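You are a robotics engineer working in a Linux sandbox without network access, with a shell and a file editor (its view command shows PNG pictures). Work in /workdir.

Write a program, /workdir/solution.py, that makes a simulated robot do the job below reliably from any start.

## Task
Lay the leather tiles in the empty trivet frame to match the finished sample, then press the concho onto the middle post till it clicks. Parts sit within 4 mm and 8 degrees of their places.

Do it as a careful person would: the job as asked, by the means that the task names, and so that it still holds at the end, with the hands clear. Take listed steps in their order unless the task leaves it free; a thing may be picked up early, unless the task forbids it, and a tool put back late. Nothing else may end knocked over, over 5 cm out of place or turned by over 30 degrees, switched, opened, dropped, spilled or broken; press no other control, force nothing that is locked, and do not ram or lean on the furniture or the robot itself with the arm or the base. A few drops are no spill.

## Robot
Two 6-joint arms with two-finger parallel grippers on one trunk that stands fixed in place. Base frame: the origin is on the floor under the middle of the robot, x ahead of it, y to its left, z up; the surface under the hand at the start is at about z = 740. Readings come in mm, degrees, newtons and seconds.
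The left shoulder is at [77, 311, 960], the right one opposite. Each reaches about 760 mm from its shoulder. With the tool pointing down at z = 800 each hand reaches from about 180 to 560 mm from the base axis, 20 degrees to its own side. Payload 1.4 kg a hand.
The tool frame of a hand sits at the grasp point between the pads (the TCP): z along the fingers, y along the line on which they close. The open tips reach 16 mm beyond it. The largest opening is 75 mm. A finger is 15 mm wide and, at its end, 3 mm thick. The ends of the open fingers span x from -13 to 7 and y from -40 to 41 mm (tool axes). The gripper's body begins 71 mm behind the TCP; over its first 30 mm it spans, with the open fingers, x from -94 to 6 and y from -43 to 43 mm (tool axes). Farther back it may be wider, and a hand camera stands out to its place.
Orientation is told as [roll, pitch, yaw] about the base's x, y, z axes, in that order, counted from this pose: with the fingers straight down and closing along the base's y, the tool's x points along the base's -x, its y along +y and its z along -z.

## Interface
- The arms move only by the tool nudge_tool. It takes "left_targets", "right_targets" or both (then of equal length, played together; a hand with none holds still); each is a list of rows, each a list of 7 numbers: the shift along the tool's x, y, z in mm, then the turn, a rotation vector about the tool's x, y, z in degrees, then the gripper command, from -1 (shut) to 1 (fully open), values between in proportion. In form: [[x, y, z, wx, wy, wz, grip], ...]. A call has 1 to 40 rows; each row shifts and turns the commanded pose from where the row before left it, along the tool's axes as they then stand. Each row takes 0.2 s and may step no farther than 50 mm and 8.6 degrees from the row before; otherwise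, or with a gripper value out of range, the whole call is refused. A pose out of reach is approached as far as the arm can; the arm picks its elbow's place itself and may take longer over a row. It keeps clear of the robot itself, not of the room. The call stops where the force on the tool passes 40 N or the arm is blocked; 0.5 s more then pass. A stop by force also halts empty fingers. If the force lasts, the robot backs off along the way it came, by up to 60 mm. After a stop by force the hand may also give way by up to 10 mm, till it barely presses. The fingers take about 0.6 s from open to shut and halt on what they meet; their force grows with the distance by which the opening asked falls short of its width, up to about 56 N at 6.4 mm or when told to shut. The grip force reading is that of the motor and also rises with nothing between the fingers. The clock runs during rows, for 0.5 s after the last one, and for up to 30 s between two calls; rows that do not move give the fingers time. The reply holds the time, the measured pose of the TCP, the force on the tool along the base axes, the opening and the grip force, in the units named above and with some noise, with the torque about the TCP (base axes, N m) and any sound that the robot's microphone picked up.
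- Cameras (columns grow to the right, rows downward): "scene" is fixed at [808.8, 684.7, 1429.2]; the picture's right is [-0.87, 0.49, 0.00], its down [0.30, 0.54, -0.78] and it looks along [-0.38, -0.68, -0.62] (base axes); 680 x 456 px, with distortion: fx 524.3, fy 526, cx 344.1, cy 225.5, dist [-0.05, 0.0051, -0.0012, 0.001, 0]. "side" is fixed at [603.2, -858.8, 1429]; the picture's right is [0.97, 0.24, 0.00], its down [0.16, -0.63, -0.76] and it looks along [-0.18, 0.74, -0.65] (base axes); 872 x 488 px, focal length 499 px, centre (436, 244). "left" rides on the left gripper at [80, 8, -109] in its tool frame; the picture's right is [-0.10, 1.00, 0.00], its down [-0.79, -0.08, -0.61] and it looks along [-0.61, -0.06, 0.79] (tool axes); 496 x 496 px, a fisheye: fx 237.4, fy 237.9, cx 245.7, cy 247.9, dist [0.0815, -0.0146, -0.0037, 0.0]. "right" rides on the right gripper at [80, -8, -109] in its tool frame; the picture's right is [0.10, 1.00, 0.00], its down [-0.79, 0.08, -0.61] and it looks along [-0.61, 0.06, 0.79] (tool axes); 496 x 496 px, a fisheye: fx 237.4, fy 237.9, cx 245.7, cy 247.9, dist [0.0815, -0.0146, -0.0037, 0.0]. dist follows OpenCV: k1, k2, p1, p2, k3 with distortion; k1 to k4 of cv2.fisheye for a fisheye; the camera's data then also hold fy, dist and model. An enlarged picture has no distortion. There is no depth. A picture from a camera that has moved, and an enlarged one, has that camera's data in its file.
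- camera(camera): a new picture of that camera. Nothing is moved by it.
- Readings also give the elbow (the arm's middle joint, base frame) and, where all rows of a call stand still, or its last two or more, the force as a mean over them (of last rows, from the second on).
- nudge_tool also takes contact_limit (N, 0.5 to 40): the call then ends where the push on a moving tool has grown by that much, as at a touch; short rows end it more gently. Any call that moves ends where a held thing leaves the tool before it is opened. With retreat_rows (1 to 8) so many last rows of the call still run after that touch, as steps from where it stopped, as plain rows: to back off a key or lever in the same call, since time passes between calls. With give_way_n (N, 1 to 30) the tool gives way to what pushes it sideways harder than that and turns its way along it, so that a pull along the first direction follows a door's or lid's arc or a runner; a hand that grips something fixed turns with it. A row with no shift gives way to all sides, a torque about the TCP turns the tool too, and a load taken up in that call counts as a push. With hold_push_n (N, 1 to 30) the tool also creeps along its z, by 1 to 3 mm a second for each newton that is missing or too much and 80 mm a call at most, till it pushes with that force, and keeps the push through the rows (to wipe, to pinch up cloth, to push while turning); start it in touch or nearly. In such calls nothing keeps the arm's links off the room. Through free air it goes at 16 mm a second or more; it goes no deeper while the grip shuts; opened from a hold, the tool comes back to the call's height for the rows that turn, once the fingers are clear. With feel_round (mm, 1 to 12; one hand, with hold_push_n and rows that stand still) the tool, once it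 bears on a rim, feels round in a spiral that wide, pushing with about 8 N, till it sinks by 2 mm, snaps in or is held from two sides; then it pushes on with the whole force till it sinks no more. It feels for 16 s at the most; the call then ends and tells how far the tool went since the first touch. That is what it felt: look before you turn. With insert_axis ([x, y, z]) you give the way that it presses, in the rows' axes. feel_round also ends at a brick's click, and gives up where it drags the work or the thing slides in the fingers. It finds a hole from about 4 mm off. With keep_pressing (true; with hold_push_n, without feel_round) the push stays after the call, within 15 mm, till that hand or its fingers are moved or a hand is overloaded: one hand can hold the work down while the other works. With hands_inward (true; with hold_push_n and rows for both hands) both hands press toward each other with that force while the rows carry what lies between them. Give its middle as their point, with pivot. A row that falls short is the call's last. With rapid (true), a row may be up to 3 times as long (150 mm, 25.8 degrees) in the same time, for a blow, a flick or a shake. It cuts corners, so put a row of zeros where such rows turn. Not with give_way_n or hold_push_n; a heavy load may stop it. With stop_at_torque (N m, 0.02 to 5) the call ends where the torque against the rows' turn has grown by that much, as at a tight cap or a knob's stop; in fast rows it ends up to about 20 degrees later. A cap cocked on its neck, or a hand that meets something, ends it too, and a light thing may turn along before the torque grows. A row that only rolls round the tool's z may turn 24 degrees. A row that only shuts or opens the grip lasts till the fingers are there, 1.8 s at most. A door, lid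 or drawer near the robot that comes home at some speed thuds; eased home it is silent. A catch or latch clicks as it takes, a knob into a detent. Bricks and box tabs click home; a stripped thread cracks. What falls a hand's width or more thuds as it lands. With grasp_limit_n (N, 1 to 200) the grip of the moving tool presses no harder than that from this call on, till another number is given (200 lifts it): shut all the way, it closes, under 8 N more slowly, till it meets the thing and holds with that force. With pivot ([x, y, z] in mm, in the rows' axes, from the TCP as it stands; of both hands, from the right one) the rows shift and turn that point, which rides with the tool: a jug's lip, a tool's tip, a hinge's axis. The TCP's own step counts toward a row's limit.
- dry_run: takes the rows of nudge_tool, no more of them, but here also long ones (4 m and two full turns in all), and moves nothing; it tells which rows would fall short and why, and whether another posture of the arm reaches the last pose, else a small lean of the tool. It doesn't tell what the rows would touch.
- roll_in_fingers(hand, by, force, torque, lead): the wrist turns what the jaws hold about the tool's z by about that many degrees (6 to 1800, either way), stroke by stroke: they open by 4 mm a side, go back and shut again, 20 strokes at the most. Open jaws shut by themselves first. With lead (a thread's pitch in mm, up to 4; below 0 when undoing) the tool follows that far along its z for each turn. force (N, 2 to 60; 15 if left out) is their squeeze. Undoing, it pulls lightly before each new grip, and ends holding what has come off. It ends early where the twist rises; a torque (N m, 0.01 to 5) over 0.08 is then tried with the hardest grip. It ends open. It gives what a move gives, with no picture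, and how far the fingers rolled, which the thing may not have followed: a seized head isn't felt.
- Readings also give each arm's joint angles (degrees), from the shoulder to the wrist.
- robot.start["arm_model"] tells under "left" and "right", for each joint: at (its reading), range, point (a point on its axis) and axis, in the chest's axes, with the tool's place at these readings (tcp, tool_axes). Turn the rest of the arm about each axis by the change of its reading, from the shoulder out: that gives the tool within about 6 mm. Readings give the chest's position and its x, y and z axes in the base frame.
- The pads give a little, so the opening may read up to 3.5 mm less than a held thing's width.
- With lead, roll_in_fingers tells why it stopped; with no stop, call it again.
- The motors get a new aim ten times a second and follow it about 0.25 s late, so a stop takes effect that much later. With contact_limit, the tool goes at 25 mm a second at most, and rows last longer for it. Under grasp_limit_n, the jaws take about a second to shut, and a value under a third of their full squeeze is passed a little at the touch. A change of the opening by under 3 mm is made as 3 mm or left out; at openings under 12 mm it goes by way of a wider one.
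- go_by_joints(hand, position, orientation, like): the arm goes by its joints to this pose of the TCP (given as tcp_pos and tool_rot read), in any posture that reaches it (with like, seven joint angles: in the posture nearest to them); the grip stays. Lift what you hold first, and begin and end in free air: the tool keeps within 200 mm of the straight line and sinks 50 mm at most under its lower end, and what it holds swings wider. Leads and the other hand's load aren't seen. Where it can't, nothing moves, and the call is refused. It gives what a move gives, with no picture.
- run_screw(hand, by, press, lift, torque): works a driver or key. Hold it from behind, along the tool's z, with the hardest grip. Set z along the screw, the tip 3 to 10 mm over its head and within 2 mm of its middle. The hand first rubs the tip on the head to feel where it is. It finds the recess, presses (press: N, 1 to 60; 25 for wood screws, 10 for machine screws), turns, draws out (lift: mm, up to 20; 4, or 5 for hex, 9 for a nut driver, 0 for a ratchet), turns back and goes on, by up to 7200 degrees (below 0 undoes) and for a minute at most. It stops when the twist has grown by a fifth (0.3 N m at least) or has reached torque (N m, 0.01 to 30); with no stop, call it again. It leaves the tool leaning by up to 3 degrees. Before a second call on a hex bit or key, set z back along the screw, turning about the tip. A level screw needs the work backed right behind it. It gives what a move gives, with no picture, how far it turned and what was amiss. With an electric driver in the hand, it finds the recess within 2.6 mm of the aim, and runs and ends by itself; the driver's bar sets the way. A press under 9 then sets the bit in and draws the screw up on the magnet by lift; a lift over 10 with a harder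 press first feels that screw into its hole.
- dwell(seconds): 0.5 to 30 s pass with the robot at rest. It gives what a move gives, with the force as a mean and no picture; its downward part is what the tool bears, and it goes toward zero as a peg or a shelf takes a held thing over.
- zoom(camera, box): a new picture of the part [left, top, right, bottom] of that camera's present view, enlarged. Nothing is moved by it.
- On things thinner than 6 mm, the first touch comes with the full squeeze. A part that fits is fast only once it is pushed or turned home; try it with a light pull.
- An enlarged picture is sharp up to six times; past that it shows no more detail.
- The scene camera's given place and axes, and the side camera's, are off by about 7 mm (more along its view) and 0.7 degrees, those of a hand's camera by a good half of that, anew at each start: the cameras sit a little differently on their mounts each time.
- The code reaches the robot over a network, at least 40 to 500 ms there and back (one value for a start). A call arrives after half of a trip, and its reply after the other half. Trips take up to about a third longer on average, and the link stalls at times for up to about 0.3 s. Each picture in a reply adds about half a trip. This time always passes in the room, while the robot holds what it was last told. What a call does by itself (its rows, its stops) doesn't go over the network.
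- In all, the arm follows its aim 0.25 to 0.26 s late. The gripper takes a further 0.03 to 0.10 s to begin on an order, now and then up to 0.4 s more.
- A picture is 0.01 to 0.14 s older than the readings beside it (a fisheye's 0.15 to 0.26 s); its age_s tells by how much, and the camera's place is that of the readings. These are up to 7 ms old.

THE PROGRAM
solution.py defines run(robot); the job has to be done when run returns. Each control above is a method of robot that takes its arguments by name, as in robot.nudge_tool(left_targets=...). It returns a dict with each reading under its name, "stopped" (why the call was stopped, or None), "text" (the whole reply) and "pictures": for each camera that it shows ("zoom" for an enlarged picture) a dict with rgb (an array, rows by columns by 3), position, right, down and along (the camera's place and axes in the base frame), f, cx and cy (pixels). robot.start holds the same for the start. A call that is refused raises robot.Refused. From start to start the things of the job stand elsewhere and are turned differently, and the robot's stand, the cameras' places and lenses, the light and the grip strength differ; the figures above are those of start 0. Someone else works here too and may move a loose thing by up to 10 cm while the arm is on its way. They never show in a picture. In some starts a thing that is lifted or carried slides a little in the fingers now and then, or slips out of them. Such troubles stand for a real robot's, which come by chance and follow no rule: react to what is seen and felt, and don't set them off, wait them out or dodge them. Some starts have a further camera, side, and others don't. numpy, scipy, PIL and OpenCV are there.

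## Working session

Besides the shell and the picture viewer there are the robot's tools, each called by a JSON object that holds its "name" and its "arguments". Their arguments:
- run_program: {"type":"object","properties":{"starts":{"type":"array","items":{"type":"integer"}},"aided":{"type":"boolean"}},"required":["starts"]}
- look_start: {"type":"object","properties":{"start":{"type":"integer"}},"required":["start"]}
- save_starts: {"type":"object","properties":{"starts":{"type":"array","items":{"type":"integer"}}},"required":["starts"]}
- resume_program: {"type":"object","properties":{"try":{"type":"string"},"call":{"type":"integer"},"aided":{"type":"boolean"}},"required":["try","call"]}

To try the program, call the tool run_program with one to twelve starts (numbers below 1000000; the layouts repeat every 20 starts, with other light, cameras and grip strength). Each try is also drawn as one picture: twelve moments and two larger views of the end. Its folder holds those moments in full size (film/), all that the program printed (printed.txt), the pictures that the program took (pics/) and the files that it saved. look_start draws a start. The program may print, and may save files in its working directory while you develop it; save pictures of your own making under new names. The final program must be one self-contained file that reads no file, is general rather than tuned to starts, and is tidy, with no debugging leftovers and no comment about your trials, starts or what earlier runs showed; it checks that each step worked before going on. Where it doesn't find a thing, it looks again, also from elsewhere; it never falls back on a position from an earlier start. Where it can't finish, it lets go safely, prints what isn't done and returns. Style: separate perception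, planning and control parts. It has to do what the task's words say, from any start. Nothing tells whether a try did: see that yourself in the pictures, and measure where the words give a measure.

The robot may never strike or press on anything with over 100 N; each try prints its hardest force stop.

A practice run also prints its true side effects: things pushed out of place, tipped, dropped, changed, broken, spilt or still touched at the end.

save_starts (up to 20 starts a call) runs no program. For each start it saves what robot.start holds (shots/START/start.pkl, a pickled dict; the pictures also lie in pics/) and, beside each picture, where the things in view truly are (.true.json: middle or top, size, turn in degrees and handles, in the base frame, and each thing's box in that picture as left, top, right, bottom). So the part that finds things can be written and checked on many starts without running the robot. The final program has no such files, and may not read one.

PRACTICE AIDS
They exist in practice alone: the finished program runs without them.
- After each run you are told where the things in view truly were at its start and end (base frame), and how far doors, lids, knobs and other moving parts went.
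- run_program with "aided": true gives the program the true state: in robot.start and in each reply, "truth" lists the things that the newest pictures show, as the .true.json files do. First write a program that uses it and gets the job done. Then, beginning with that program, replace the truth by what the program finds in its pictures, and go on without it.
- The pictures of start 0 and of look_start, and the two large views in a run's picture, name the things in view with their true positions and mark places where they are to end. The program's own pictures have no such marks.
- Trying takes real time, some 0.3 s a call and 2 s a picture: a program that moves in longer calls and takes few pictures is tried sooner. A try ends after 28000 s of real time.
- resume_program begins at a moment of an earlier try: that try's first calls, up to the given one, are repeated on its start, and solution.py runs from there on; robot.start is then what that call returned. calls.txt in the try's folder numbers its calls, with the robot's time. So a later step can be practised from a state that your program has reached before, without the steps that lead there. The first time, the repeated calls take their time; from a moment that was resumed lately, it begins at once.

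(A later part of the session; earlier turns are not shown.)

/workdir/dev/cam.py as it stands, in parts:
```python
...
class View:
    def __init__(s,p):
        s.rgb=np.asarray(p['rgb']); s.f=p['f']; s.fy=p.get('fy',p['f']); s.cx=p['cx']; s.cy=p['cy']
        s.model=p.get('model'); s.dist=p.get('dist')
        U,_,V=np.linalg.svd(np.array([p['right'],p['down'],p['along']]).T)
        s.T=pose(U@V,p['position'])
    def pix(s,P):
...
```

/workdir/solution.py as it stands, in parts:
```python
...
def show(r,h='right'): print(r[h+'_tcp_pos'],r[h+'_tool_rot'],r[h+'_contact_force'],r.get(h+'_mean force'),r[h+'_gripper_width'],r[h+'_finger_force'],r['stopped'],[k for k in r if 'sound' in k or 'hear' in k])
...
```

View /workdir/tmp/a.png

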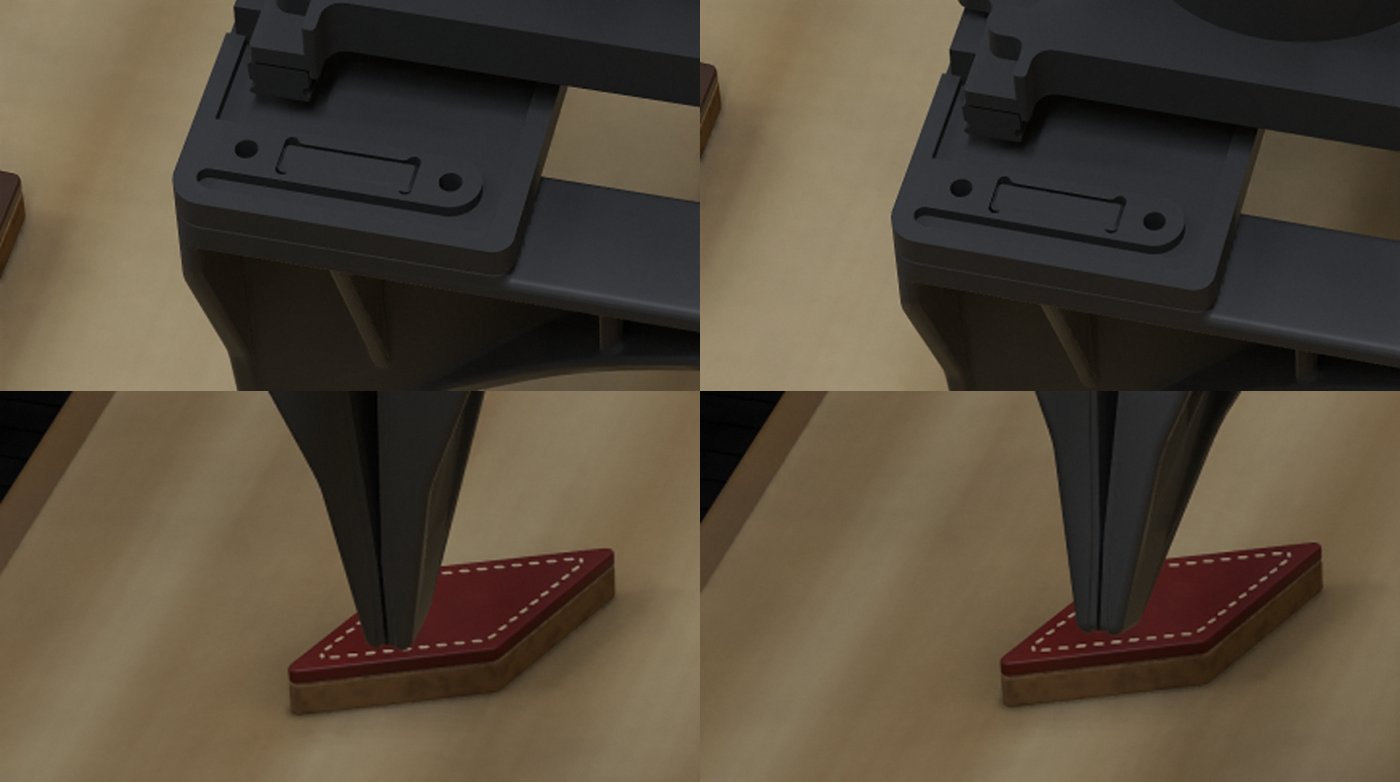

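```bash
mkdir -p /workdir/src && cd /workdir && cat > src/10_geometry.py <<'EOF'
"""Lays the leather tiles in the trivet frame like the sample and presses the concho on.

Lengths are in mm and angles in degrees. Poses are 4 x 4 matrices. The arms' readings are only
roughly true, so all close work is steered by the hand cameras: the tiles' stitches, the frame's
rim and the fingertips are measured in the same camera.
"""
import itertools
from dataclasses import dataclass

import cv2
import numpy as np
from scipy.optimize import least_squares, linprog
from scipy.sparse.csgraph import connected_components
from scipy.spatial import cKDTree
from scipy.spatial.transform import Rotation

# ======================================================================================
# Geometry
# ======================================================================================

FINGERS_DOWN = np.diag([-1.0, 1.0, -1.0])


def pose(rotation=None, position=(0, 0, 0)):
    result = np.eye(4)
    if rotation is not None:
        result[:3, :3] = rotation
    result[:3, 3] = position
    return result


def inverse(place):
    return pose(place[:3, :3].T, -place[:3, :3].T @ place[:3, 3])


def turn(vector):
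    return cv2.Rodrigues(np.radians(np.asarray(vector, float)))[0]


def turn_of(rotation):
    return np.degrees(Rotation.from_matrix(rotation).as_rotvec())


def shift(x=0.0, y=0.0, z=0.0):
    return pose(position=(x, y, z))


def upright(x, y, z, yaw=0.0):
    return pose(turn([0, 0, yaw]), (x, y, z))


def motion(vector):
    """The pose that a shift and a rotation vector, six numbers, stand for."""
    return pose(turn(vector[3:]), vector[:3])


def between(first, second):
    """The shift and the rotation vector that lead from one pose to another, in the first's axes."""
    step = inverse(first) @ second
    return np.concatenate([step[:3, 3], turn_of(step[:3, :3])])


def carry(place, points):
    return np.asarray(points, float) @ place[:3, :3].T + place[:3, 3]


def at_height(points, z=0.0):
    points = np.asarray(points, float)
    return np.column_stack([points[:, :2], np.broadcast_to(z, len(points))])


def yaw_of(place):
    return np.degrees(np.arctan2(place[1, 0], place[0, 0]))


def tilt_of(place):
    return np.degrees(np.arccos(np.clip(place[2, 2], -1, 1)))


def levelled(place, z=None):
    return upright(place[0, 3], place[1, 3], place[2, 3] if z is None else z, yaw_of(place))


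def wrap(angle, period=360.0):
    return (angle + period / 2) % period - period / 2


def headings(angles):
    return np.column_stack([np.cos(np.radians(angles)), np.sin(np.radians(angles))])


def apart(first, second):
    """How far two poses' origins are from each other, seen from above."""
    return float(np.hypot(*(first[:2, 3] - second[:2, 3])))


def square(half):
    return np.array([[half, half], [-half, half], [-half, -half], [half, -half]], float)


# ======================================================================================
# The parts
# ======================================================================================

CELL = 45.0                          # side of a square or diamond of the pattern
FIELD = CELL * (1 + 0.5 ** 0.5)      # half width of the pattern
JOINT = 0.6                          # a tile's edge lies this far inside its cell
SEAM = 3.6                           # and its stitches this far
STITCH_PITCH = 3.6
CORNER_RADIUS = 1.5
TILE_THICKNESS = 11.0
LOOSE_TOP = 760.0                    # expected height of the top of a tile on the board
FRAME_RISE = 9.0                     # a laid tile's top is this much higher
RIM_INNER, RIM_OUTER, RIM_TOP = 77.6, 90.1, -5.0    # heights in the frame: 0 is the tiles' top
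POST_TOP = 9.0


class Shape:
    """A kind of tile. Its axes sit on its top, in the point that is equally far from all sides."""

    def __init__(self, name, sides, radius, symmetry, thread):
        self.name, self.symmetry, self.thread = name, symmetry, thread
        self.normals = headings(sides)
        self.seam = radius - SEAM
        self.edge = radius - JOINT
        self.loop = self.corners(self.seam)
        self.outline = self.corners(self.edge)
        lengths = np.linalg.norm(self.loop - np.roll(self.loop, 1, 0), axis=1)
        self.stitches = lengths.sum() / STITCH_PITCH

    def corners(self, radius):
        pairs = zip(self.normals, np.roll(self.normals, -1, 0))
        return np.array([np.linalg.solve([a, b], [radius, radius]) for a, b in pairs])

    def beyond(self, points, radius):
        """How far points lie outside each side of the shape, if that is drawn with this radius."""
        return points[..., :2] @ self.normals.T - radius


DIAMOND = Shape('diamond', [67.5, 112.5, 247.5, 292.5], CELL * 0.5 ** 1.5, 180, +1)
SQUARE = Shape('square', [0, 90, 180, 270], CELL / 2, 90, +1)
TRIANGLE = Shape('triangle', [45, 180, 315], CELL * (1 - 0.5 ** 0.5), 360, -1)
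SHAPES = (DIAMOND, SQUARE, TRIANGLE)


@dataclass(eq=False)
class Tile:
    shape: Shape
    pose: np.ndarray
    colour: str = ''
    quality: float = 0.0

EOF
cat > src/30_perception.py <<'EOF'

# ======================================================================================
# Perception
# ======================================================================================

class Picture:
    """A camera picture with the pose that its camera is believed to have had."""

    def __init__(self, data, camera_pose):
        self.rgb = np.ascontiguousarray(data['rgb'], np.uint8)
        self.pose = camera_pose
        self.focal = np.array([data['f'], data.get('fy', data['f'])])
        self.centre = np.array([data['cx'], data['cy']]) - 0.5
        self.fisheye = data['dist'] if data.get('model') == 'fisheye' else None

    def pixels(self, points):
        """Where points, given in the camera's axes, show."""
        side, depth = points[..., :2], points[..., 2]
        if self.fisheye is None:
            scale = 1 / np.maximum(depth, 1e-3)
        else:
            radius = np.hypot(side[..., 0], side[..., 1]) + 1e-9
            angle = np.arctan2(radius, depth)
            scale = angle * np.polyval([*self.fisheye[::-1], 1], angle ** 2) / radius
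        return self.centre + self.focal * side * scale[..., None]

    def rays(self, pixels):
        """The lines of sight, in the camera's axes, of pixels of an enlarged picture."""
        return at_height((pixels - self.centre) / self.focal, 1.0)

    def inside(self, pixels, border=2):
        size = np.array(self.rgb.shape[1::-1])
        return ((pixels >= border) & (pixels <= size - 1 - border)).all(-1)

    def sample(self, pixels, image=None):
        pixels = np.clip(pixels, -10, 10000).astype(np.float32)
        return cv2.remap(self.rgb if image is None else image, pixels[..., 0], pixels[..., 1],
                         cv2.INTER_CUBIC, borderMode=cv2.BORDER_REPLICATE)

    def top_view(self, plane, low, high, step, image=None):
        """The picture redrawn on a patch of a pose's xy plane (rows: x), and what of it is seen."""
        local = (inverse(self.pose) @ plane).astype(np.float32)
        xs, ys = (np.arange(a, b, step, dtype=np.float32) for a, b in zip(low, high))
        points = xs[:, None, None] * local[:3, 0] + ys[None, :, None] * local[:3, 1] + local[:3, 3]
        pixels = self.pixels(points)
        return self.sample(pixels, image), self.inside(pixels)

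    def footprint(self, plane, reach):
        """The bounds of what an enlarged picture shows of a plane within reach of its origin."""
        corners = (square(0.5) + 0.5) * self.rgb.shape[1::-1]
        points, _ = meet(inverse(plane) @ self.pose, self.rays(corners))
        return np.maximum(points[:, :2].min(0), -reach), np.minimum(points[:, :2].max(0), reach)


def meet(camera, rays, height=0.0):
    """Where the rays of a camera meet a level plane, and their slopes (run per unit of rise)."""
    directions = rays @ camera[:3, :3].T
    slopes = directions / np.minimum(directions[:, 2:], -0.05)
    return camera[:3, 3] + slopes * np.reshape(height - camera[2, 3], (-1, 1)), slopes


def line_gradients(points, slopes, normals):
    """How the distances of met points from lines change as the thing with the lines moves."""
    lever = np.column_stack([normals, -(normals * slopes[:, :2]).sum(1)])
    return -np.hstack([lever, np.cross(points, lever) * np.pi / 180])


@dataclass
class Stitches:
    """Lines of sight to stitches (camera axes), their thread (+1 light, -1 dark), their ground."""
    rays: np.ndarray
    thread: np.ndarray
    ground: np.ndarray

    def __getitem__(self, which):
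        return Stitches(self.rays[which], self.thread[which], self.ground[which])

    def __len__(self):
        return len(self.thread)


def find_stitches(picture, plane, reach):
    """Finds small light and dark dashes near a plane, within reach of its origin."""
    step = 0.25
    low, high = picture.footprint(plane, reach)
    if (high - low).min() < 10:
        return Stitches(np.zeros((0, 3)), np.zeros(0), np.zeros((0, 3)))
    grey = picture.rgb.astype(np.float32) @ np.float32([0.35, 0.5, 0.15])
    view, seen = picture.top_view(plane, low, high, step, np.log(grey + 15) * 85 - 228)
    view = cv2.GaussianBlur(view, (0, 0), 1.2)
    ground = cv2.medianBlur(np.clip(view, 0, 255).astype(np.uint8), 17).astype(np.float32)
    relief = view - cv2.GaussianBlur(ground, (0, 0), 1.5)
    seen = cv2.erode(seen.astype(np.uint8), np.ones((17, 17)), borderValue=0) > 0
    ring = np.rint(7 * headings(np.arange(0, 360, 22.5))).astype(int)
    patch = np.array(list(itertools.product(range(-5, 6), repeat=2)))
    patch = patch[np.hypot(*patch.T) < 5.6]
    spots, threads = [], []
    for thread in (1, -1):
        signal = relief * thread
        smooth = cv2.GaussianBlur(signal, (0, 0), 1.3)
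        peaks = np.argwhere((smooth >= cv2.dilate(smooth, np.ones((9, 9)))) & (smooth > 4) & seen)
        around = signal[tuple((peaks[:, None] + ring).T)].T
        peaks = peaks[around.max(1) < 0.8 * signal[tuple(peaks.T)]]
        weights = signal[tuple((peaks[:, None] + patch).T)].T
        weights = np.maximum(weights - 0.5 * signal[tuple(peaks.T)][:, None], 0)
        spots.append(peaks + weights @ patch / weights.sum(1)[:, None])
        threads.append(np.full(len(peaks), thread))
    rays = carry(inverse(picture.pose) @ plane, at_height(low + step * np.vstack(spots)))
    grounds = np.zeros((0, 3))
    if len(rays):
        beside = rays[:, None] + at_height(ring * step) @ plane[:3, :3].T @ picture.pose[:3, :3]
        grounds = np.median(picture.sample(picture.pixels(beside)), axis=1)
    return Stitches(rays / np.linalg.norm(rays, axis=1)[:, None], np.concatenate(threads), grounds)


def seam_offsets(shape, camera, rays):
    """For a camera in a tile's axes: the rays' offsets from the seam, gradients, corner distances."""
    points, slopes = meet(camera, rays)
    offsets = shape.beyond(points, shape.seam)
    ranked = np.sort(offsets, axis=1)
    gradients = line_gradients(points, slopes, shape.normals[offsets.argmax(1)])
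    return ranked[:, -1], gradients, -ranked[:, -2]


def fit_tile(shape, guess, camera, stitches, scales=(2, 1, 0.5, 0.25, 0.12, 0.08, 0.08)):
    """Fits a tile's seam to stitches in all six degrees of freedom. Returns it and its stitches."""
    rays = stitches.rays
    place = guess
    for scale in scales:
        offsets, gradients, corner = seam_offsets(shape, inverse(place) @ camera, rays)
        weights = (stitches.thread == shape.thread) / (1 + (offsets / scale) ** 2) ** 2
        weights = weights * np.where(corner > 1.5, 1, 0.3 * (scale > 0.3))
        damping = np.diag([0.01, 0.01, 0.03, 0.01, 0.01, 0.002]) * scale ** 2
        weighted = gradients.T * weights
        place = place @ motion(-np.linalg.solve(weighted @ gradients + damping, weighted @ offsets))
    local = inverse(place) @ camera
    offsets, _, corner = seam_offsets(shape, local, rays)
    own = (np.abs(offsets) < np.where(corner > 1.5, 0.22, 0.6)) & (stitches.thread == shape.thread)
    sides = shape.beyond(meet(local, rays[own])[0], shape.seam).argmax(1)
    counts = np.bincount(sides, minlength=len(shape.normals))
    quality = own.sum() / shape.stitches if counts.min() >= 2 and local[2, 3] > 20 else 0.0
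    colour = colour_of(shape, stitches.ground[own]) if quality else ''
    return Tile(shape, place, colour, quality), own


def colour_of(shape, grounds):
    if shape is not DIAMOND:
        return ''
    red, green, blue = np.median(grounds, axis=0)
    return 'red' if red > 0.6 * green + 0.4 * blue + 0.08 * red else 'teal'


def first_guesses(shape, points):
    """Places and turns of a shape, in the plane, that suit a loop of points best."""
    yaws = np.arange(0, shape.symmetry, 7.5)
    sides = np.degrees(np.arctan2(shape.normals[:, 1], shape.normals[:, 0]))
    guesses = []
    for yaw in yaws:
        normals = headings(sides + yaw)
        reach = points @ normals.T
        extent = np.sort(reach, axis=0)[-3]
        *centre, radius = np.linalg.lstsq(at_height(normals, 1.0), extent, rcond=None)[0]
        misfit = np.abs((reach - normals @ centre).max(1) - radius)
        guesses.append((np.minimum(misfit, 2.5).mean() + 0.2 * abs(radius - shape.seam),
                        centre, yaw, radius / shape.seam))
    return sorted(guesses, key=lambda guess: guess[0])[:2]


def find_tiles(stitches, camera, height):
    """Finds all tiles whose stitches are seen, lying roughly level at about this height."""
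    points, _ = meet(camera, stitches.rays, height)
    tiles, free = [], np.ones(len(points), bool)
    for link, thread in itertools.product((5.2, 9.0), (1, -1)):
        chosen = np.flatnonzero(free & (stitches.thread == thread))
        if len(chosen) < 15:
            continue
        tree = cKDTree(points[chosen])
        _, labels = connected_components(tree.sparse_distance_matrix(tree, link), directed=False)
        for label in np.flatnonzero(np.bincount(labels) >= 15):
            loop = points[chosen[labels == label], :2]
            if np.ptp(loop, axis=0).max() > 95:
                continue
            near = np.flatnonzero(free & (np.hypot(*(points[:, :2] - loop.mean(0)).T) < 50))
            fits = []
            for shape in (shape for shape in SHAPES if shape.thread == thread):
                for misfit, centre, yaw, size in first_guesses(shape, loop):
                    if misfit < 2.2 and 0.7 < size < 1.4:
                        spot = camera[:3, 3] + ([*centre, height] - camera[:3, 3]) / size
                        scales = (2, 2, 1.5, 1, 1, 0.5, 0.5, 0.25, 0.15, 0.1, 0.1)
                        fits.append(fit_tile(shape, upright(*spot, yaw), camera, stitches[near],
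                                             scales))
            fits = [fit for fit in fits if fit[0].quality > 0.6 and tilt_of(fit[0].pose) < 42]
            if fits:
                tile, own = max(fits, key=lambda fit: fit[0].quality - tilt_of(fit[0].pose) / 300)
                tiles.append(tile)
                free[near[own]] = False
    return tiles

EOF
cat > dev/core.py <<'EOF'
import glob,sys,pickle,time,json
for _f in sorted(glob.glob('/workdir/src/*.py')):
    exec(compile(open(_f).read(),_f,'exec'))
np.set_printoptions(suppress=True,precision=2,linewidth=200)
def campose(p):
    U,_,V=np.linalg.svd(np.array([p['right'],p['down'],p['along']]).T); return pose(U@V,p['position'])
def save(fn,rgb): cv2.imwrite(fn,np.ascontiguousarray(rgb[...,::-1]))
def montage(ims,nc,fn='/workdir/tmp/a.png',w=None,labels=None):
    ims=[np.ascontiguousarray(i).copy() if w is None else cv2.resize(i,(w,int(i.shape[0]*w/i.shape[1])),interpolation=cv2.INTER_AREA if i.shape[1]>w else cv2.INTER_CUBIC) for i in ims]
    h=max(i.shape[0] for i in ims); W=max(i.shape[1] for i in ims)
    ims=[np.ascontiguousarray(np.pad(i,((0,h-i.shape[0]),(0,W-i.shape[1]),(0,0)))) for i in ims]
    if labels is not None:
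        for i,l in zip(ims,labels): cv2.putText(i,str(l),(4,14),0,0.45,(255,255,0),1)
    while len(ims)%nc: ims.append(np.zeros_like(ims[0]))
    save(fn,np.vstack([np.hstack(ims[k:k+nc]) for k in range(0,len(ims),nc)]))
def draw(pic,st=None,tiles=()):
    im=pic.rgb.copy()
    if st is not None and len(st):
        for p,t in zip(pic.pixels(st.rays),st.thread): cv2.circle(im,tuple(np.rint(p).astype(int)),1,(0,255,0) if t>0 else (0,0,255),-1)
    for t in tiles:
        P=pic.pixels(carry(inverse(pic.pose)@t.pose,at_height(t.shape.outline)))
        cv2.polylines(im,[np.rint(P*16).astype(np.int32)],True,(255,0,255),1,cv2.LINE_AA,4)
    return im
def truth(s):
    th={}
    for f in glob.glob(f'/workdir/shots/{s%20}/pics/*.true.json'):
        for t in json.load(open(f))['things']: th[tuple(t['centre'])]=t
    return list(th.values())
EOF
cat > tmp/t1.py <<'EOF'
import sys; sys.path.insert(0,'/workdir/dev')
from core import *
L=[l for l in pickle.load(open('runs/005_start0/log.pkl','rb')) if l['kind']=='pic']
ims=[]
for i in [44,46,48,26]+list(range(52,58))+list(range(59,65)):
    p=Picture(L[i]['pic'],campose(L[i]['pic'])); t0=time.time()
    h=790 if i in(44,46,48) else 760
    st=find_stitches(p,upright(*p.pose[:2,3],h),330); t1=time.time()
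    T=find_tiles(st,p.pose,h)
    print(i,len(st),round(t1-t0,2),round(time.time()-t1,2),len(T),[(t.shape.name[0],t.colour,round(t.quality,2),t.pose[:3,3].round(1).tolist(),round(tilt_of(t.pose),1)) for t in T[:2]])
    ims.append(draw(p,st,T))
montage([ims[i] for i in (0,1,2,3,7,9)],3)
EOF
python3 tmp/t1.py
```

```text
44 1425 0.39 0.05 2 [('t', '', np.float64(0.9), [586.3, -106.7, 775.7], np.float64(11.7)), ('t', '', np.float64(0.61), [613.6, -163.5, 814.3], np.float64(5.8))]
46 1530 0.21 0.09 3 [('t', '', np.float64(0.9), [587.4, -106.3, 776.5], np.float64(11.7)), ('t', '', np.float64(0.74), [629.0, -171.1, 804.0], np.float64(8.8))]
48 1339 0.27 0.06 2 [('t', '', np.float64(0.87), [585.4, -105.7, 775.1], np.float64(11.2)), ('t', '', np.float64(0.74), [614.7, -163.6, 814.7], np.float64(9.2))]
26 1144 0.25 0.05 0 []
52 96 0.03 0.01 0 []
53 148 0.04 0.02 1 [('d', 'red', np.float64(0.7), [405.2, -280.7, 775.6], np.float64(4.4))]
54 47 0.02 0.01 1 [('s', '', np.float64(1.0), [260.4, -286.1, 759.3], np.float64(3.1))]
55 65 0.02 0.01 1 [('t', '', np.float64(0.81), [273.6, -201.9, 787.5], np.float64(3.4))]
56 69 0.05 0.01 1 [('s', '', np.float64(0.71), [330.2, -385.8, 776.2], np.float64(3.3))]
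57 138 0.06 0.01 0 []
59 57 0.03 0.01 1 [('d', 'teal', np.float64(0.93), [346.4, -287.5, 756.4], np.float64(2.3))]
60 87 0.03 0.01 1 [('d', 'red', np.float64(0.67), [424.8, -287.3, 754.1], np.float64(17.0))]
61 67 0.04 0.01 1 [('s', '', np.float64(0.69), [274.0, -296.1, 779.9], np.float64(2.6))]
62 126 0.06 0.02 1 [('t', '', np.float64(0.9), [279.0, -190.6, 760.1], np.float64(2.2))]
63 45 0.03 0.0 1 [('s', '', np.float64(1.0), [342.8, -402.4, 754.9], np.float64(1.9))]
64 79 0.05 0.01 1 [('t', '', np.float64(0.87), [507.7, -362.8, 749.5], np.float64(2.2))]
```

View /workdir/tmp/a.png

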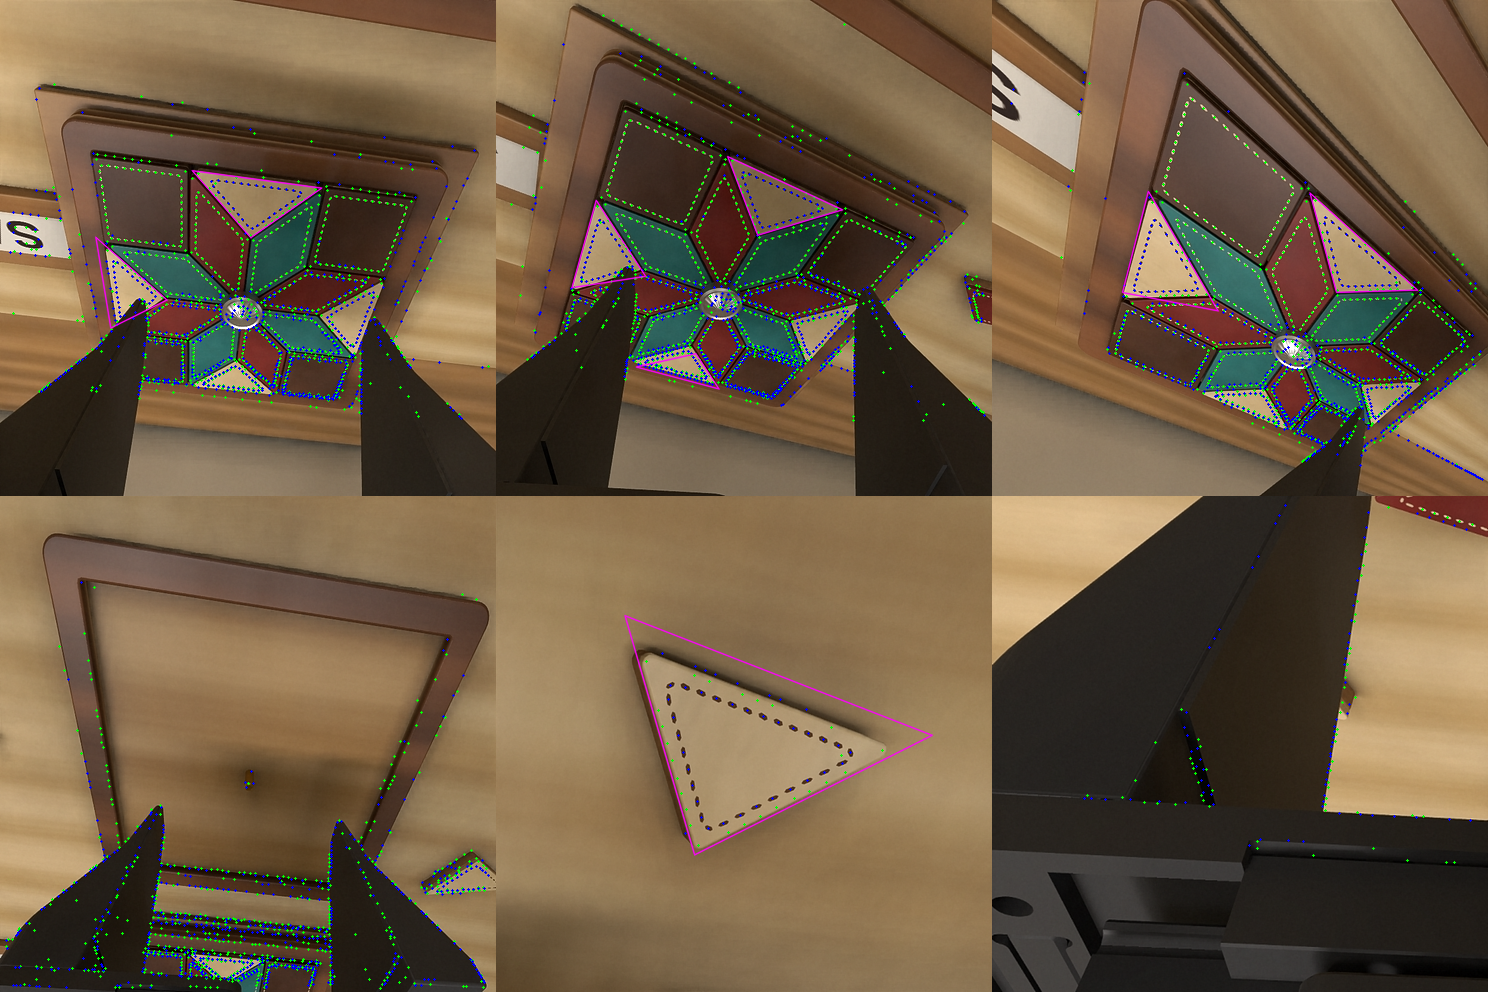

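```bash
cd /workdir && cat > src/20_arm.py <<'EOF'

# ======================================================================================
# The arms
# ======================================================================================

JOINTS = [0, 1, 3, 4, 5, 6]          # the entries of the readings that are real joints
HOME = np.array([0.0, 0.0, 90.0, 90.0, 90.0, 0.0])   # arm straight ahead, fingers down


class Arm:
    """Kinematics: a turntable, three parallel joints, and a wrist of two crossing axes."""

    def __init__(self, start, side):
        model = start['arm_model'][side]
        chest = pose(np.array(start['chest axes']).T, start['chest position'])
        self.low, self.high = np.array(model['range'])[JOINTS].T
        self.at = np.array(model['at'])[JOINTS]
        self.points = carry(chest, np.array(model['point'])[JOINTS])
        axes = np.array(model['axis'])[JOINTS] @ chest[:3, :3].T
        self.axes = axes / np.linalg.norm(axes, axis=1)[:, None]
        self.tool = chest @ pose(nearest_rotation(np.array(model['tool_axes']).T), model['tcp'])
        self.points, axes, self.tool = self.links(HOME)
        self.axes, self.at = np.rint(axes), HOME
        self.base = self.points[0, :2]
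        self.wrist = np.array([self.points[5, 0], self.base[1], self.points[4, 2]])

    def links(self, joints):
        """A point and the axis of each joint, and the tool's pose."""
        moved, points, axes = np.eye(4), [], []
        for point, axis, angle in zip(self.points, self.axes, joints - self.at):
            points.append(carry(moved, point))
            axes.append(moved[:3, :3] @ axis)
            rotation = turn(axis * angle)
            moved = moved @ pose(rotation, point - rotation @ point)
        return np.array(points), np.array(axes), moved @ self.tool

    def forward(self, joints):
        return self.links(joints)[2]

    def solve(self, target):
        """The joint angles, elbow up, for a pose of the tool; None if the arm is too short."""
        moved = target @ inverse(self.tool)
        wrist = carry(moved, self.wrist)
        x, y = wrist[:2] - self.base
        swing = np.arctan2(y, x)
        rest = turn([0, 0, -np.degrees(swing)]) @ moved[:3, :3]
        pitch = np.arctan2(rest[0, 2], rest[2, 2])
        lean = -np.arcsin(np.clip(rest[1, 2], -1, 1))
        roll = np.arctan2(rest[1, 0], rest[1, 1])
        shoulder, elbow, hinge, home = (p[2] + 1j * p[0] for p in (*self.points[1:4], self.wrist))
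        upper, fore = elbow - shoulder, hinge - elbow
        goal = wrist[2] + 1j * (self.base[0] + np.hypot(x, y))
        goal = goal - (home - hinge) * np.exp(1j * pitch) - shoulder
        cosine = (abs(goal) ** 2 - abs(upper) ** 2 - abs(fore) ** 2) / (2 * abs(upper * fore))
        if abs(cosine) > 1:
            return None
        bend = np.arccos(cosine) - np.angle(fore / upper)
        lift = np.angle(goal / (upper + fore * np.exp(1j * bend)))
        angles = np.degrees([swing, lift, bend, pitch - lift - bend, lean, roll])
        return HOME + wrap(angles) * self.axes.sum(1)

    def slack(self, joints):
        """How many degrees the joints are from their ends, a stretched elbow counting as one."""
        if joints is None:
            return -np.inf
        return min((joints - self.low).min(), (self.high - joints).min())

EOF
python3 - <<'EOF'
import re
s=open('/workdir/src/10_geometry.py').read()
s=s.replace('''def shift(x=0.0''','''def nearest_rotation(matrix):
    left, _, right = np.linalg.svd(matrix)
    return left @ right


def shift(x=0.0''')
open('/workdir/src/10_geometry.py','w').write(s)
EOF
cat > tmp/t2.py <<'EOF'
import sys; sys.path.insert(0,'/workdir/dev')
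from core import *
for s in (0,7):
  st=pickle.load(open(f'shots/{s}/start.pkl','rb'))
  for h in ('left','right'):
    A=Arm(st,h); print(A.points.round(1).tolist(),A.axes.tolist(),A.tool[:3].round(3).tolist())
    for k in range(3):
        q=np.random.uniform([-60,0,25,-30,50,-110],[60,80,150,80,130,110]); print(A.solve(A.forward(q))-q)
    T=pose(Rotation.from_euler('xyz',st[h+'_tool_rot'],degrees=True).as_matrix()@FINGERS_DOWN,st[h+'_tcp_pos']); print(A.solve(T),st[h+'_joint angles'])
t=time.time()
for k in range(1000): A.solve(T)
print(time.time()-t)
log=pickle.load(open('runs/005_start0/log.pkl','rb'))
A=Arm(pickle.load(open(f'shots/0/start.pkl','rb')),'right'); prev=None
for l in [l for l in log if l['kind']=='go'][:28]:
    r=l['r']; h='right'; T=pose(Rotation.from_euler('xyz',r[h+'_tool_rot'],degrees=True).as_matrix()@FINGERS_DOWN,r[h+'_tcp_pos'])
    qc=A.solve(l['cmd']); q=A.solve(T)
    if prev is not None: print(qc-prev,qc-q)
    prev=qc
EOF
python3 tmp/t2.py
```

```text
[[60.0, 300.1, 919.2], [79.9, 300.1, 960.1], [80.0, 300.1, 1224.1], [325.0, 300.1, 1284.2], [364.5, 300.1, 1210.1], [325.0, 300.1, 1174.9]] [[0.0, 0.0, -1.0], [-0.0, 1.0, 0.0], [-0.0, 1.0, -0.0], [-0.0, 1.0, 0.0], [1.0, 0.0, 0.0], [-0.0, 0.0, 1.0]] [[-1.0, 0.0, 0.0, 281.065], [0.0, 1.0, -0.0, 300.071], [-0.0, -0.0, -1.0, 1043.793]]
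[-0.01 -0.01  0.01 -0.   -0.   -0.01]
[-0.01  0.   -0.01  0.01 -0.   -0.01]
[-0.01  0.   -0.01  0.    0.   -0.01]
[-34.26   3.66  97.49  78.65  90.47 -34.16] [-34.2, 3.7, 0.0, 97.5, 78.6, 90.5, -34.2]
[[60.0, -299.9, 919.2], [80.0, -299.9, 960.1], [80.0, -299.9, 1224.1], [325.0, -299.9, 1284.1], [364.5, -299.9, 1210.1], [325.0, -299.9, 1174.8]] [[0.0, 0.0, 1.0], [-0.0, 1.0, 0.0], [-0.0, 1.0, 0.0], [-0.0, 1.0, -0.0], [-1.0, -0.0, -0.0], [0.0, 0.0, -1.0]] [[-1.0, 0.0, 0.0, 281.012], [0.0, 1.0, 0.0, -299.927], [-0.0, 0.0, -1.0, 1043.806]]
[ 0.   -0.01  0.02 -0.01  0.    0.  ]
[ 0.  0. -0.  0.  0.  0.]
[ 0.   -0.01  0.02 -0.01  0.    0.  ]
[30.88 15.4  90.34 74.16 89.83 30.68] [30.9, 15.5, 0.0, 90.2, 74.2, 89.8, 30.7]
[[60.1, 299.9, 919.0], [80.1, 299.9, 959.9], [80.1, 299.9, 1223.9], [325.1, 299.9, 1283.9], [364.6, 299.8, 1209.9], [325.1, 299.8, 1174.6]] [[0.0, 0.0, -1.0], [0.0, 1.0, 0.0], [0.0, 1.0, 0.0], [0.0, 1.0, -0.0], [1.0, -0.0, -0.0], [0.0, 0.0, 1.0]] [[-1.0, 0.0, -0.0, 281.129], [0.0, 1.0, -0.0, 299.898], [0.0, -0.0, -1.0, 1043.581]]
[ 0.01 -0.04  0.08 -0.04  0.    0.01]
[ 0.   -0.    0.01 -0.    0.    0.  ]
[ 0.01  0.01 -0.01 -0.   -0.    0.  ]
[29.43 12.93 93.36 74.07 90.03 29.23] [29.4, 12.9, 0.0, 93.4, 74.0, 90.0, 29.2]
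[[60.1, -300.1, 919.0], [80.1, -300.1, 959.9], [80.1, -300.1, 1223.9], [325.1, -300.1, 1283.9], [364.6, -300.1, 1209.9], [325.1, -300.1, 1174.6]] [[0.0, 0.0, 1.0], [0.0, 1.0, 0.0], [0.0, 1.0, -0.0], [0.0, 1.0, -0.0], [-1.0, 0.0, -0.0], [-0.0, -0.0, -1.0]] [[-1.0, -0.0, -0.0, 281.048], [-0.0, 1.0, -0.0, -300.135], [0.0, -0.0, -1.0, 1043.603]]
[ 0.  0. -0.  0.  0. -0.]
[-0.   -0.   -0.    0.01 -0.    0.  ]
[-0.   -0.01  0.02 -0.01 -0.   -0.  ]
[33.35 19.81 84.41 75.75 90.14 33.15] [33.3, 19.8, 0.0, 84.5, 75.7, 90.1, 33.1]
0.041364192962646484
[  0.     4.48  11.95 -16.44   0.     0.  ] [ 0.05  0.53 -0.49  0.22  0.09  0.25]
[-0.04  0.15 -0.28  0.12  0.   -0.04] [ 0.13  0.35 -0.4   0.22  0.14  0.23]
[-0.04  0.15 -0.28  0.13  0.   -0.04] [ 0.12  0.29 -0.36  0.25  0.14  0.22]
[-0.04  0.16 -0.28  0.13  0.   -0.04] [ 0.09  0.09  0.22 -0.04  0.09  0.19]
[-0.04  0.16 -0.28  0.13  0.   -0.04] [0.07 0.07 0.13 0.07 0.09 0.17]
[-0.04  0.16 -0.28  0.13  0.   -0.04] [ 0.02  0.21 -0.13  0.19  0.09  0.12]
[-0.04  0.16 -0.29  0.13  0.   -0.04] [0.07 0.07 0.05 0.14 0.1  0.17]
[-0.04  0.16 -0.29  0.13  0.   -0.04] [0.05 0.09 0.08 0.01 0.14 0.15]
[-0.04  0.16 -0.29  0.13  0.   -0.04] [ 0.01  0.22 -0.14  0.1   0.14  0.11]
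[ 0.04 -0.16  0.29 -0.13 -0.    0.04] [ 0.03  0.17 -0.34  0.21  0.09  0.13]
[ 0.04 -0.16  0.29 -0.13 -0.    0.04] [ 0.01  0.11 -0.39  0.23  0.13  0.21]
[ 0.04 -0.16  0.29 -0.13 -0.    0.04] [ 0.05 -0.02 -0.15  0.12  0.13  0.25]
[ 0.04 -0.16  0.28 -0.13 -0.    0.04] [ 0.08  0.02 -0.14 -0.01  0.18  0.28]
[ 0.04 -0.16  0.28 -0.13 -0.    0.04] [ 0.03 -0.02 -0.02 -0.09  0.18  0.33]
[ 0.04 -0.16  0.28 -0.13 -0.    0.04] [ 0.07 -0.18  0.26 -0.22  0.18  0.37]
[ 0.04 -0.15  0.28 -0.13 -0.    0.04] [ 0.08 -0.13 -0.05  0.04  0.18  0.38]
[ 0.04 -0.15  0.28 -0.12 -0.    0.04] [ 0.04 -0.08  0.06 -0.12  0.18  0.34]
[ 0.04 -0.15  0.28 -0.12 -0.    0.04] [ 0.14 -0.11 -0.03  0.1   0.13  0.44]
[ 0.04 -0.15  0.28 -0.12 -0.    0.04] [ 0.07 -0.01 -0.02 -0.01  0.13  0.37]
[ 0.04 -0.15  0.28 -0.12 -0.    0.04] [ 0.09  0.04 -0.26  0.17  0.13  0.39]
[ 0.04 -0.15  0.27 -0.12 -0.    0.04] [ 0.05 -0.14 -0.17  0.18  0.18  0.35]
[ 0.04 -0.15  0.27 -0.12 -0.    0.04] [ 0.03 -0.14 -0.15  0.15  0.18  0.33]
[ 0.04 -0.15  0.27 -0.12 -0.    0.04] [ 0.04 -0.21  0.22 -0.05  0.13  0.44]
[ 0.04 -0.15  0.27 -0.12 -0.    0.04] [ 0.03 -0.18  0.12 -0.12  0.09  0.03]
[ 0.04 -0.15  0.27 -0.12 -0.    0.04] [ 0.11 -0.23  0.27 -0.23  0.09  0.11]
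[-0.04  0.15 -0.27  0.12  0.   -0.04] [ 0.07 -0.08  0.   -0.11  0.09  0.07]
[-0.04  0.15 -0.27  0.12  0.   -0.04] [ 0.02  0.07 -0.27  0.01  0.09  0.02]
```

```bash
cd /workdir && cat > dev/rec.py <<'EOF'
import pickle, numpy as np, cv2, time
class Rec:
    """Logs every call of the robot (dev only)."""
    def __init__(s,robot,pics=True):
        s._r=robot; s.start=robot.start; s.Refused=robot.Refused; s.log=[dict(name='start',kw={},r=s._slim(robot.start),tag='')]; s.tag=''; s.extra={}; s.truth=robot.start.get('truth')
    def _slim(s,r):
        r=dict(r)
        if r.get('pictures'):
            r['pictures']={k:{**p,'rgb':cv2.imencode('.png',np.asarray(p['rgb']),[cv2.IMWRITE_PNG_COMPRESSION,1])[1]} for k,p in r['pictures'].items()}
        return r
    def __getattr__(s,name):
        f=getattr(s._r,name)
        def call(**kw):
            r=f(**kw); s.log.append(dict(name=name,kw=kw,r=s._slim(r),tag=s.tag,**s.extra))
            if r.get('truth'): s.truth=r['truth']
            return r
        return call
    def note(s,**kw): s.log[-1].update(kw)
    def done(s): pickle.dump(s.log,open('log.pkl','wb'))
def load(run):
    import glob
    d=glob.glob(f'/workdir/runs/{run:03d}_*')[0]
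    return pickle.load(open(d+'/log.pkl','rb'))
def pic(l,name=None):
    P=l['r']['pictures']; p=dict(P[name] if name else list(P.values())[0]); p['rgb']=cv2.imdecode(p['rgb'],1); return p
EOF
cat > dev/exp2.py <<'EOF'
import sys; sys.path.insert(0,'/workdir/dev')
from core import *
from rec import Rec
def lean(p,yaw,pitch=0): return pose(turn([0,0,yaw])@turn([0,-pitch,0])@FINGERS_DOWN,p)
def read_pose(r,h): return pose(Rotation.from_euler('xyz',r[h+'_tool_rot'],degrees=True).as_matrix()@FINGERS_DOWN,r[h+'_tcp_pos'])
class H:
    def __init__(s,robot,h):
        s.robot=robot; s.h=h; s.arm=Arm(robot.start,h); s.r=robot.start; s.aim=read_pose(s.r,h); s.grip=1
        s.lens=Picture(s.r['pictures'][h],None); s.mount=inverse(s.aim)@campose(s.r['pictures'][h])
    def send(s,poses,still=1,**kw):
        rows=[]
        for T in poses: rows.append([*map(float,between(s.aim,T)),s.grip]); s.aim=T
        rows+=[[0,0,0,0,0,0,s.grip]]*still
        for i in range(0,len(rows),40): s.r=s.robot.nudge_tool(**{s.h+'_targets':rows[i:i+40]},**kw)
        s.robot.note(h=s.h,aim=s.aim)
        if s.r['stopped']: print('STOP',s.h,s.r['stopped'],s.aim[:3,3])
    def go(s,T,**kw):
        a,b=s.arm.solve(s.aim),s.arm.solve(T)
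        if s.arm.slack(b)<3: print('unreach',T[:3,3]); return False
        n=1
        while True:
            P=[s.arm.forward(a+(b-a)*k/n) for k in range(n+1)]
            st=np.array([between(x,y) for x,y in zip(P,P[1:])])
            if np.linalg.norm(st[:,:3],axis=1).max()<42 and np.linalg.norm(st[:,3:],axis=1).max()<8: break
            n+=1
        s.send(P[1:-1]+[T],**kw); return True
    def zoom(s,box,**kw):
        r=s.robot.zoom(camera=s.h,box=[int(b) for b in box]); s.robot.note(h=s.h,aim=s.aim,reading={k:v for k,v in s.r.items() if k not in('pictures','truth','text')},**kw)
    def zat(s,P,w,**kw):
        u,v=np.clip(s.lens.pixels(carry(inverse(read_pose(s.r,s.h)@s.mount),P)),w,496-w); s.zoom([u-w,v-w,u+w,v+w],**kw)
def run(robot):
    robot=Rec(robot)
    try: work(robot)
    finally: robot.done()
def work(robot):
    Hs={h:H(robot,h) for h in('left','right')}; SG=dict(left=1,right=-1)
    truth={}
    def upd():
        for t in robot.truth or []: truth[(t['name'],round(t['centre'][0]/20),round(t['centre'][1]/20))]=t
    upd()
    for h,x in Hs.items(): x.go(lean([230,500*SG[h],1000],0))
    for h,x in Hs.items():
        sg=SG[h]
        for p,pit in (([300,270*sg,930],0),([410,270*sg,930],0),([500,270*sg,940],5),([560,270*sg,950],22)):
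            x.go(lean(p,0,pit)); robot.tag='wide'; robot.camera(camera=h); robot.note(h=h); upd()
            robot.tag='survey'
            for u in (40,175,310): x.zoom([u,70,u+150,220])
        x.go(lean([400,270*sg,900],0))
        mine=[t for t in truth.values() if t['centre'][1]*sg>-60 and np.hypot(t['centre'][0]-60,t['centre'][1]-300*sg)<560 and t['centre'][0]>260]
        for k,t in enumerate(mine[:7]):
            c=t['centre']; az=np.degrees(np.arctan2(c[1]-300*sg,c[0]-60)); r=np.hypot(c[0]-60,c[1]-300*sg)
            for rel in ([0,70],[-70,30],[-30,100],[-100,0])[k%4]:
                for pit in (0,15,30):
                    T=lean([c[0],c[1],815],az+rel,pit)
                    if x.arm.slack(x.arm.solve(T))>6: break
                else: continue
                x.go(shift(z=45)@x.aim if x.aim[2,3]<850 else x.aim,still=0); x.go(shift(z=45)@T,still=0); x.go(T)
                robot.tag='tile'; x.zat(np.array([c[0],c[1],760.]),70,tile=t)
                if k<2:
                    robot.tag='tip'
                    for y in (-37.5,37.5): x.zat(carry(read_pose(x.r,h),[0,y,8]),41,y=y)
        c=mine[0]['centre']; az=np.degrees(np.arctan2(c[1]-300*sg,c[0]-60))
        if h=='right':
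            c=sorted(mine,key=lambda t:abs(np.hypot(t['centre'][0]-60,t['centre'][1]-300*sg)-400))[0]['centre']; az=np.degrees(np.arctan2(c[1]-300*sg,c[0]-60))
            T=lean([c[0],c[1],800],az+20); x.go(shift(z=45)@x.aim,still=0); x.go(shift(z=60)@T,still=0); x.go(T); q=x.arm.solve(T)
            robot.tag='step'
            for k in [0,1,2,3,4,5,4,3,2,1,0,-1,0,1,2,3]:
                x.send([x.arm.forward(q+k*0.25*np.array([1,-1,1,1,1,1]))]); x.zat(np.array([c[0],c[1],760.]),70)
            x.go(shift(z=60)@T)
        else: x.go(shift(z=60)@x.aim)
        x.go(lean([230,500*sg,1000],0))
    r=robot.dry_run(right_targets=[[0,0,10,0,0,0,1]]); print(r['text'], [k for k in r])
EOF
cp dev/exp2.py solution.py
```

```text
(no output)
```

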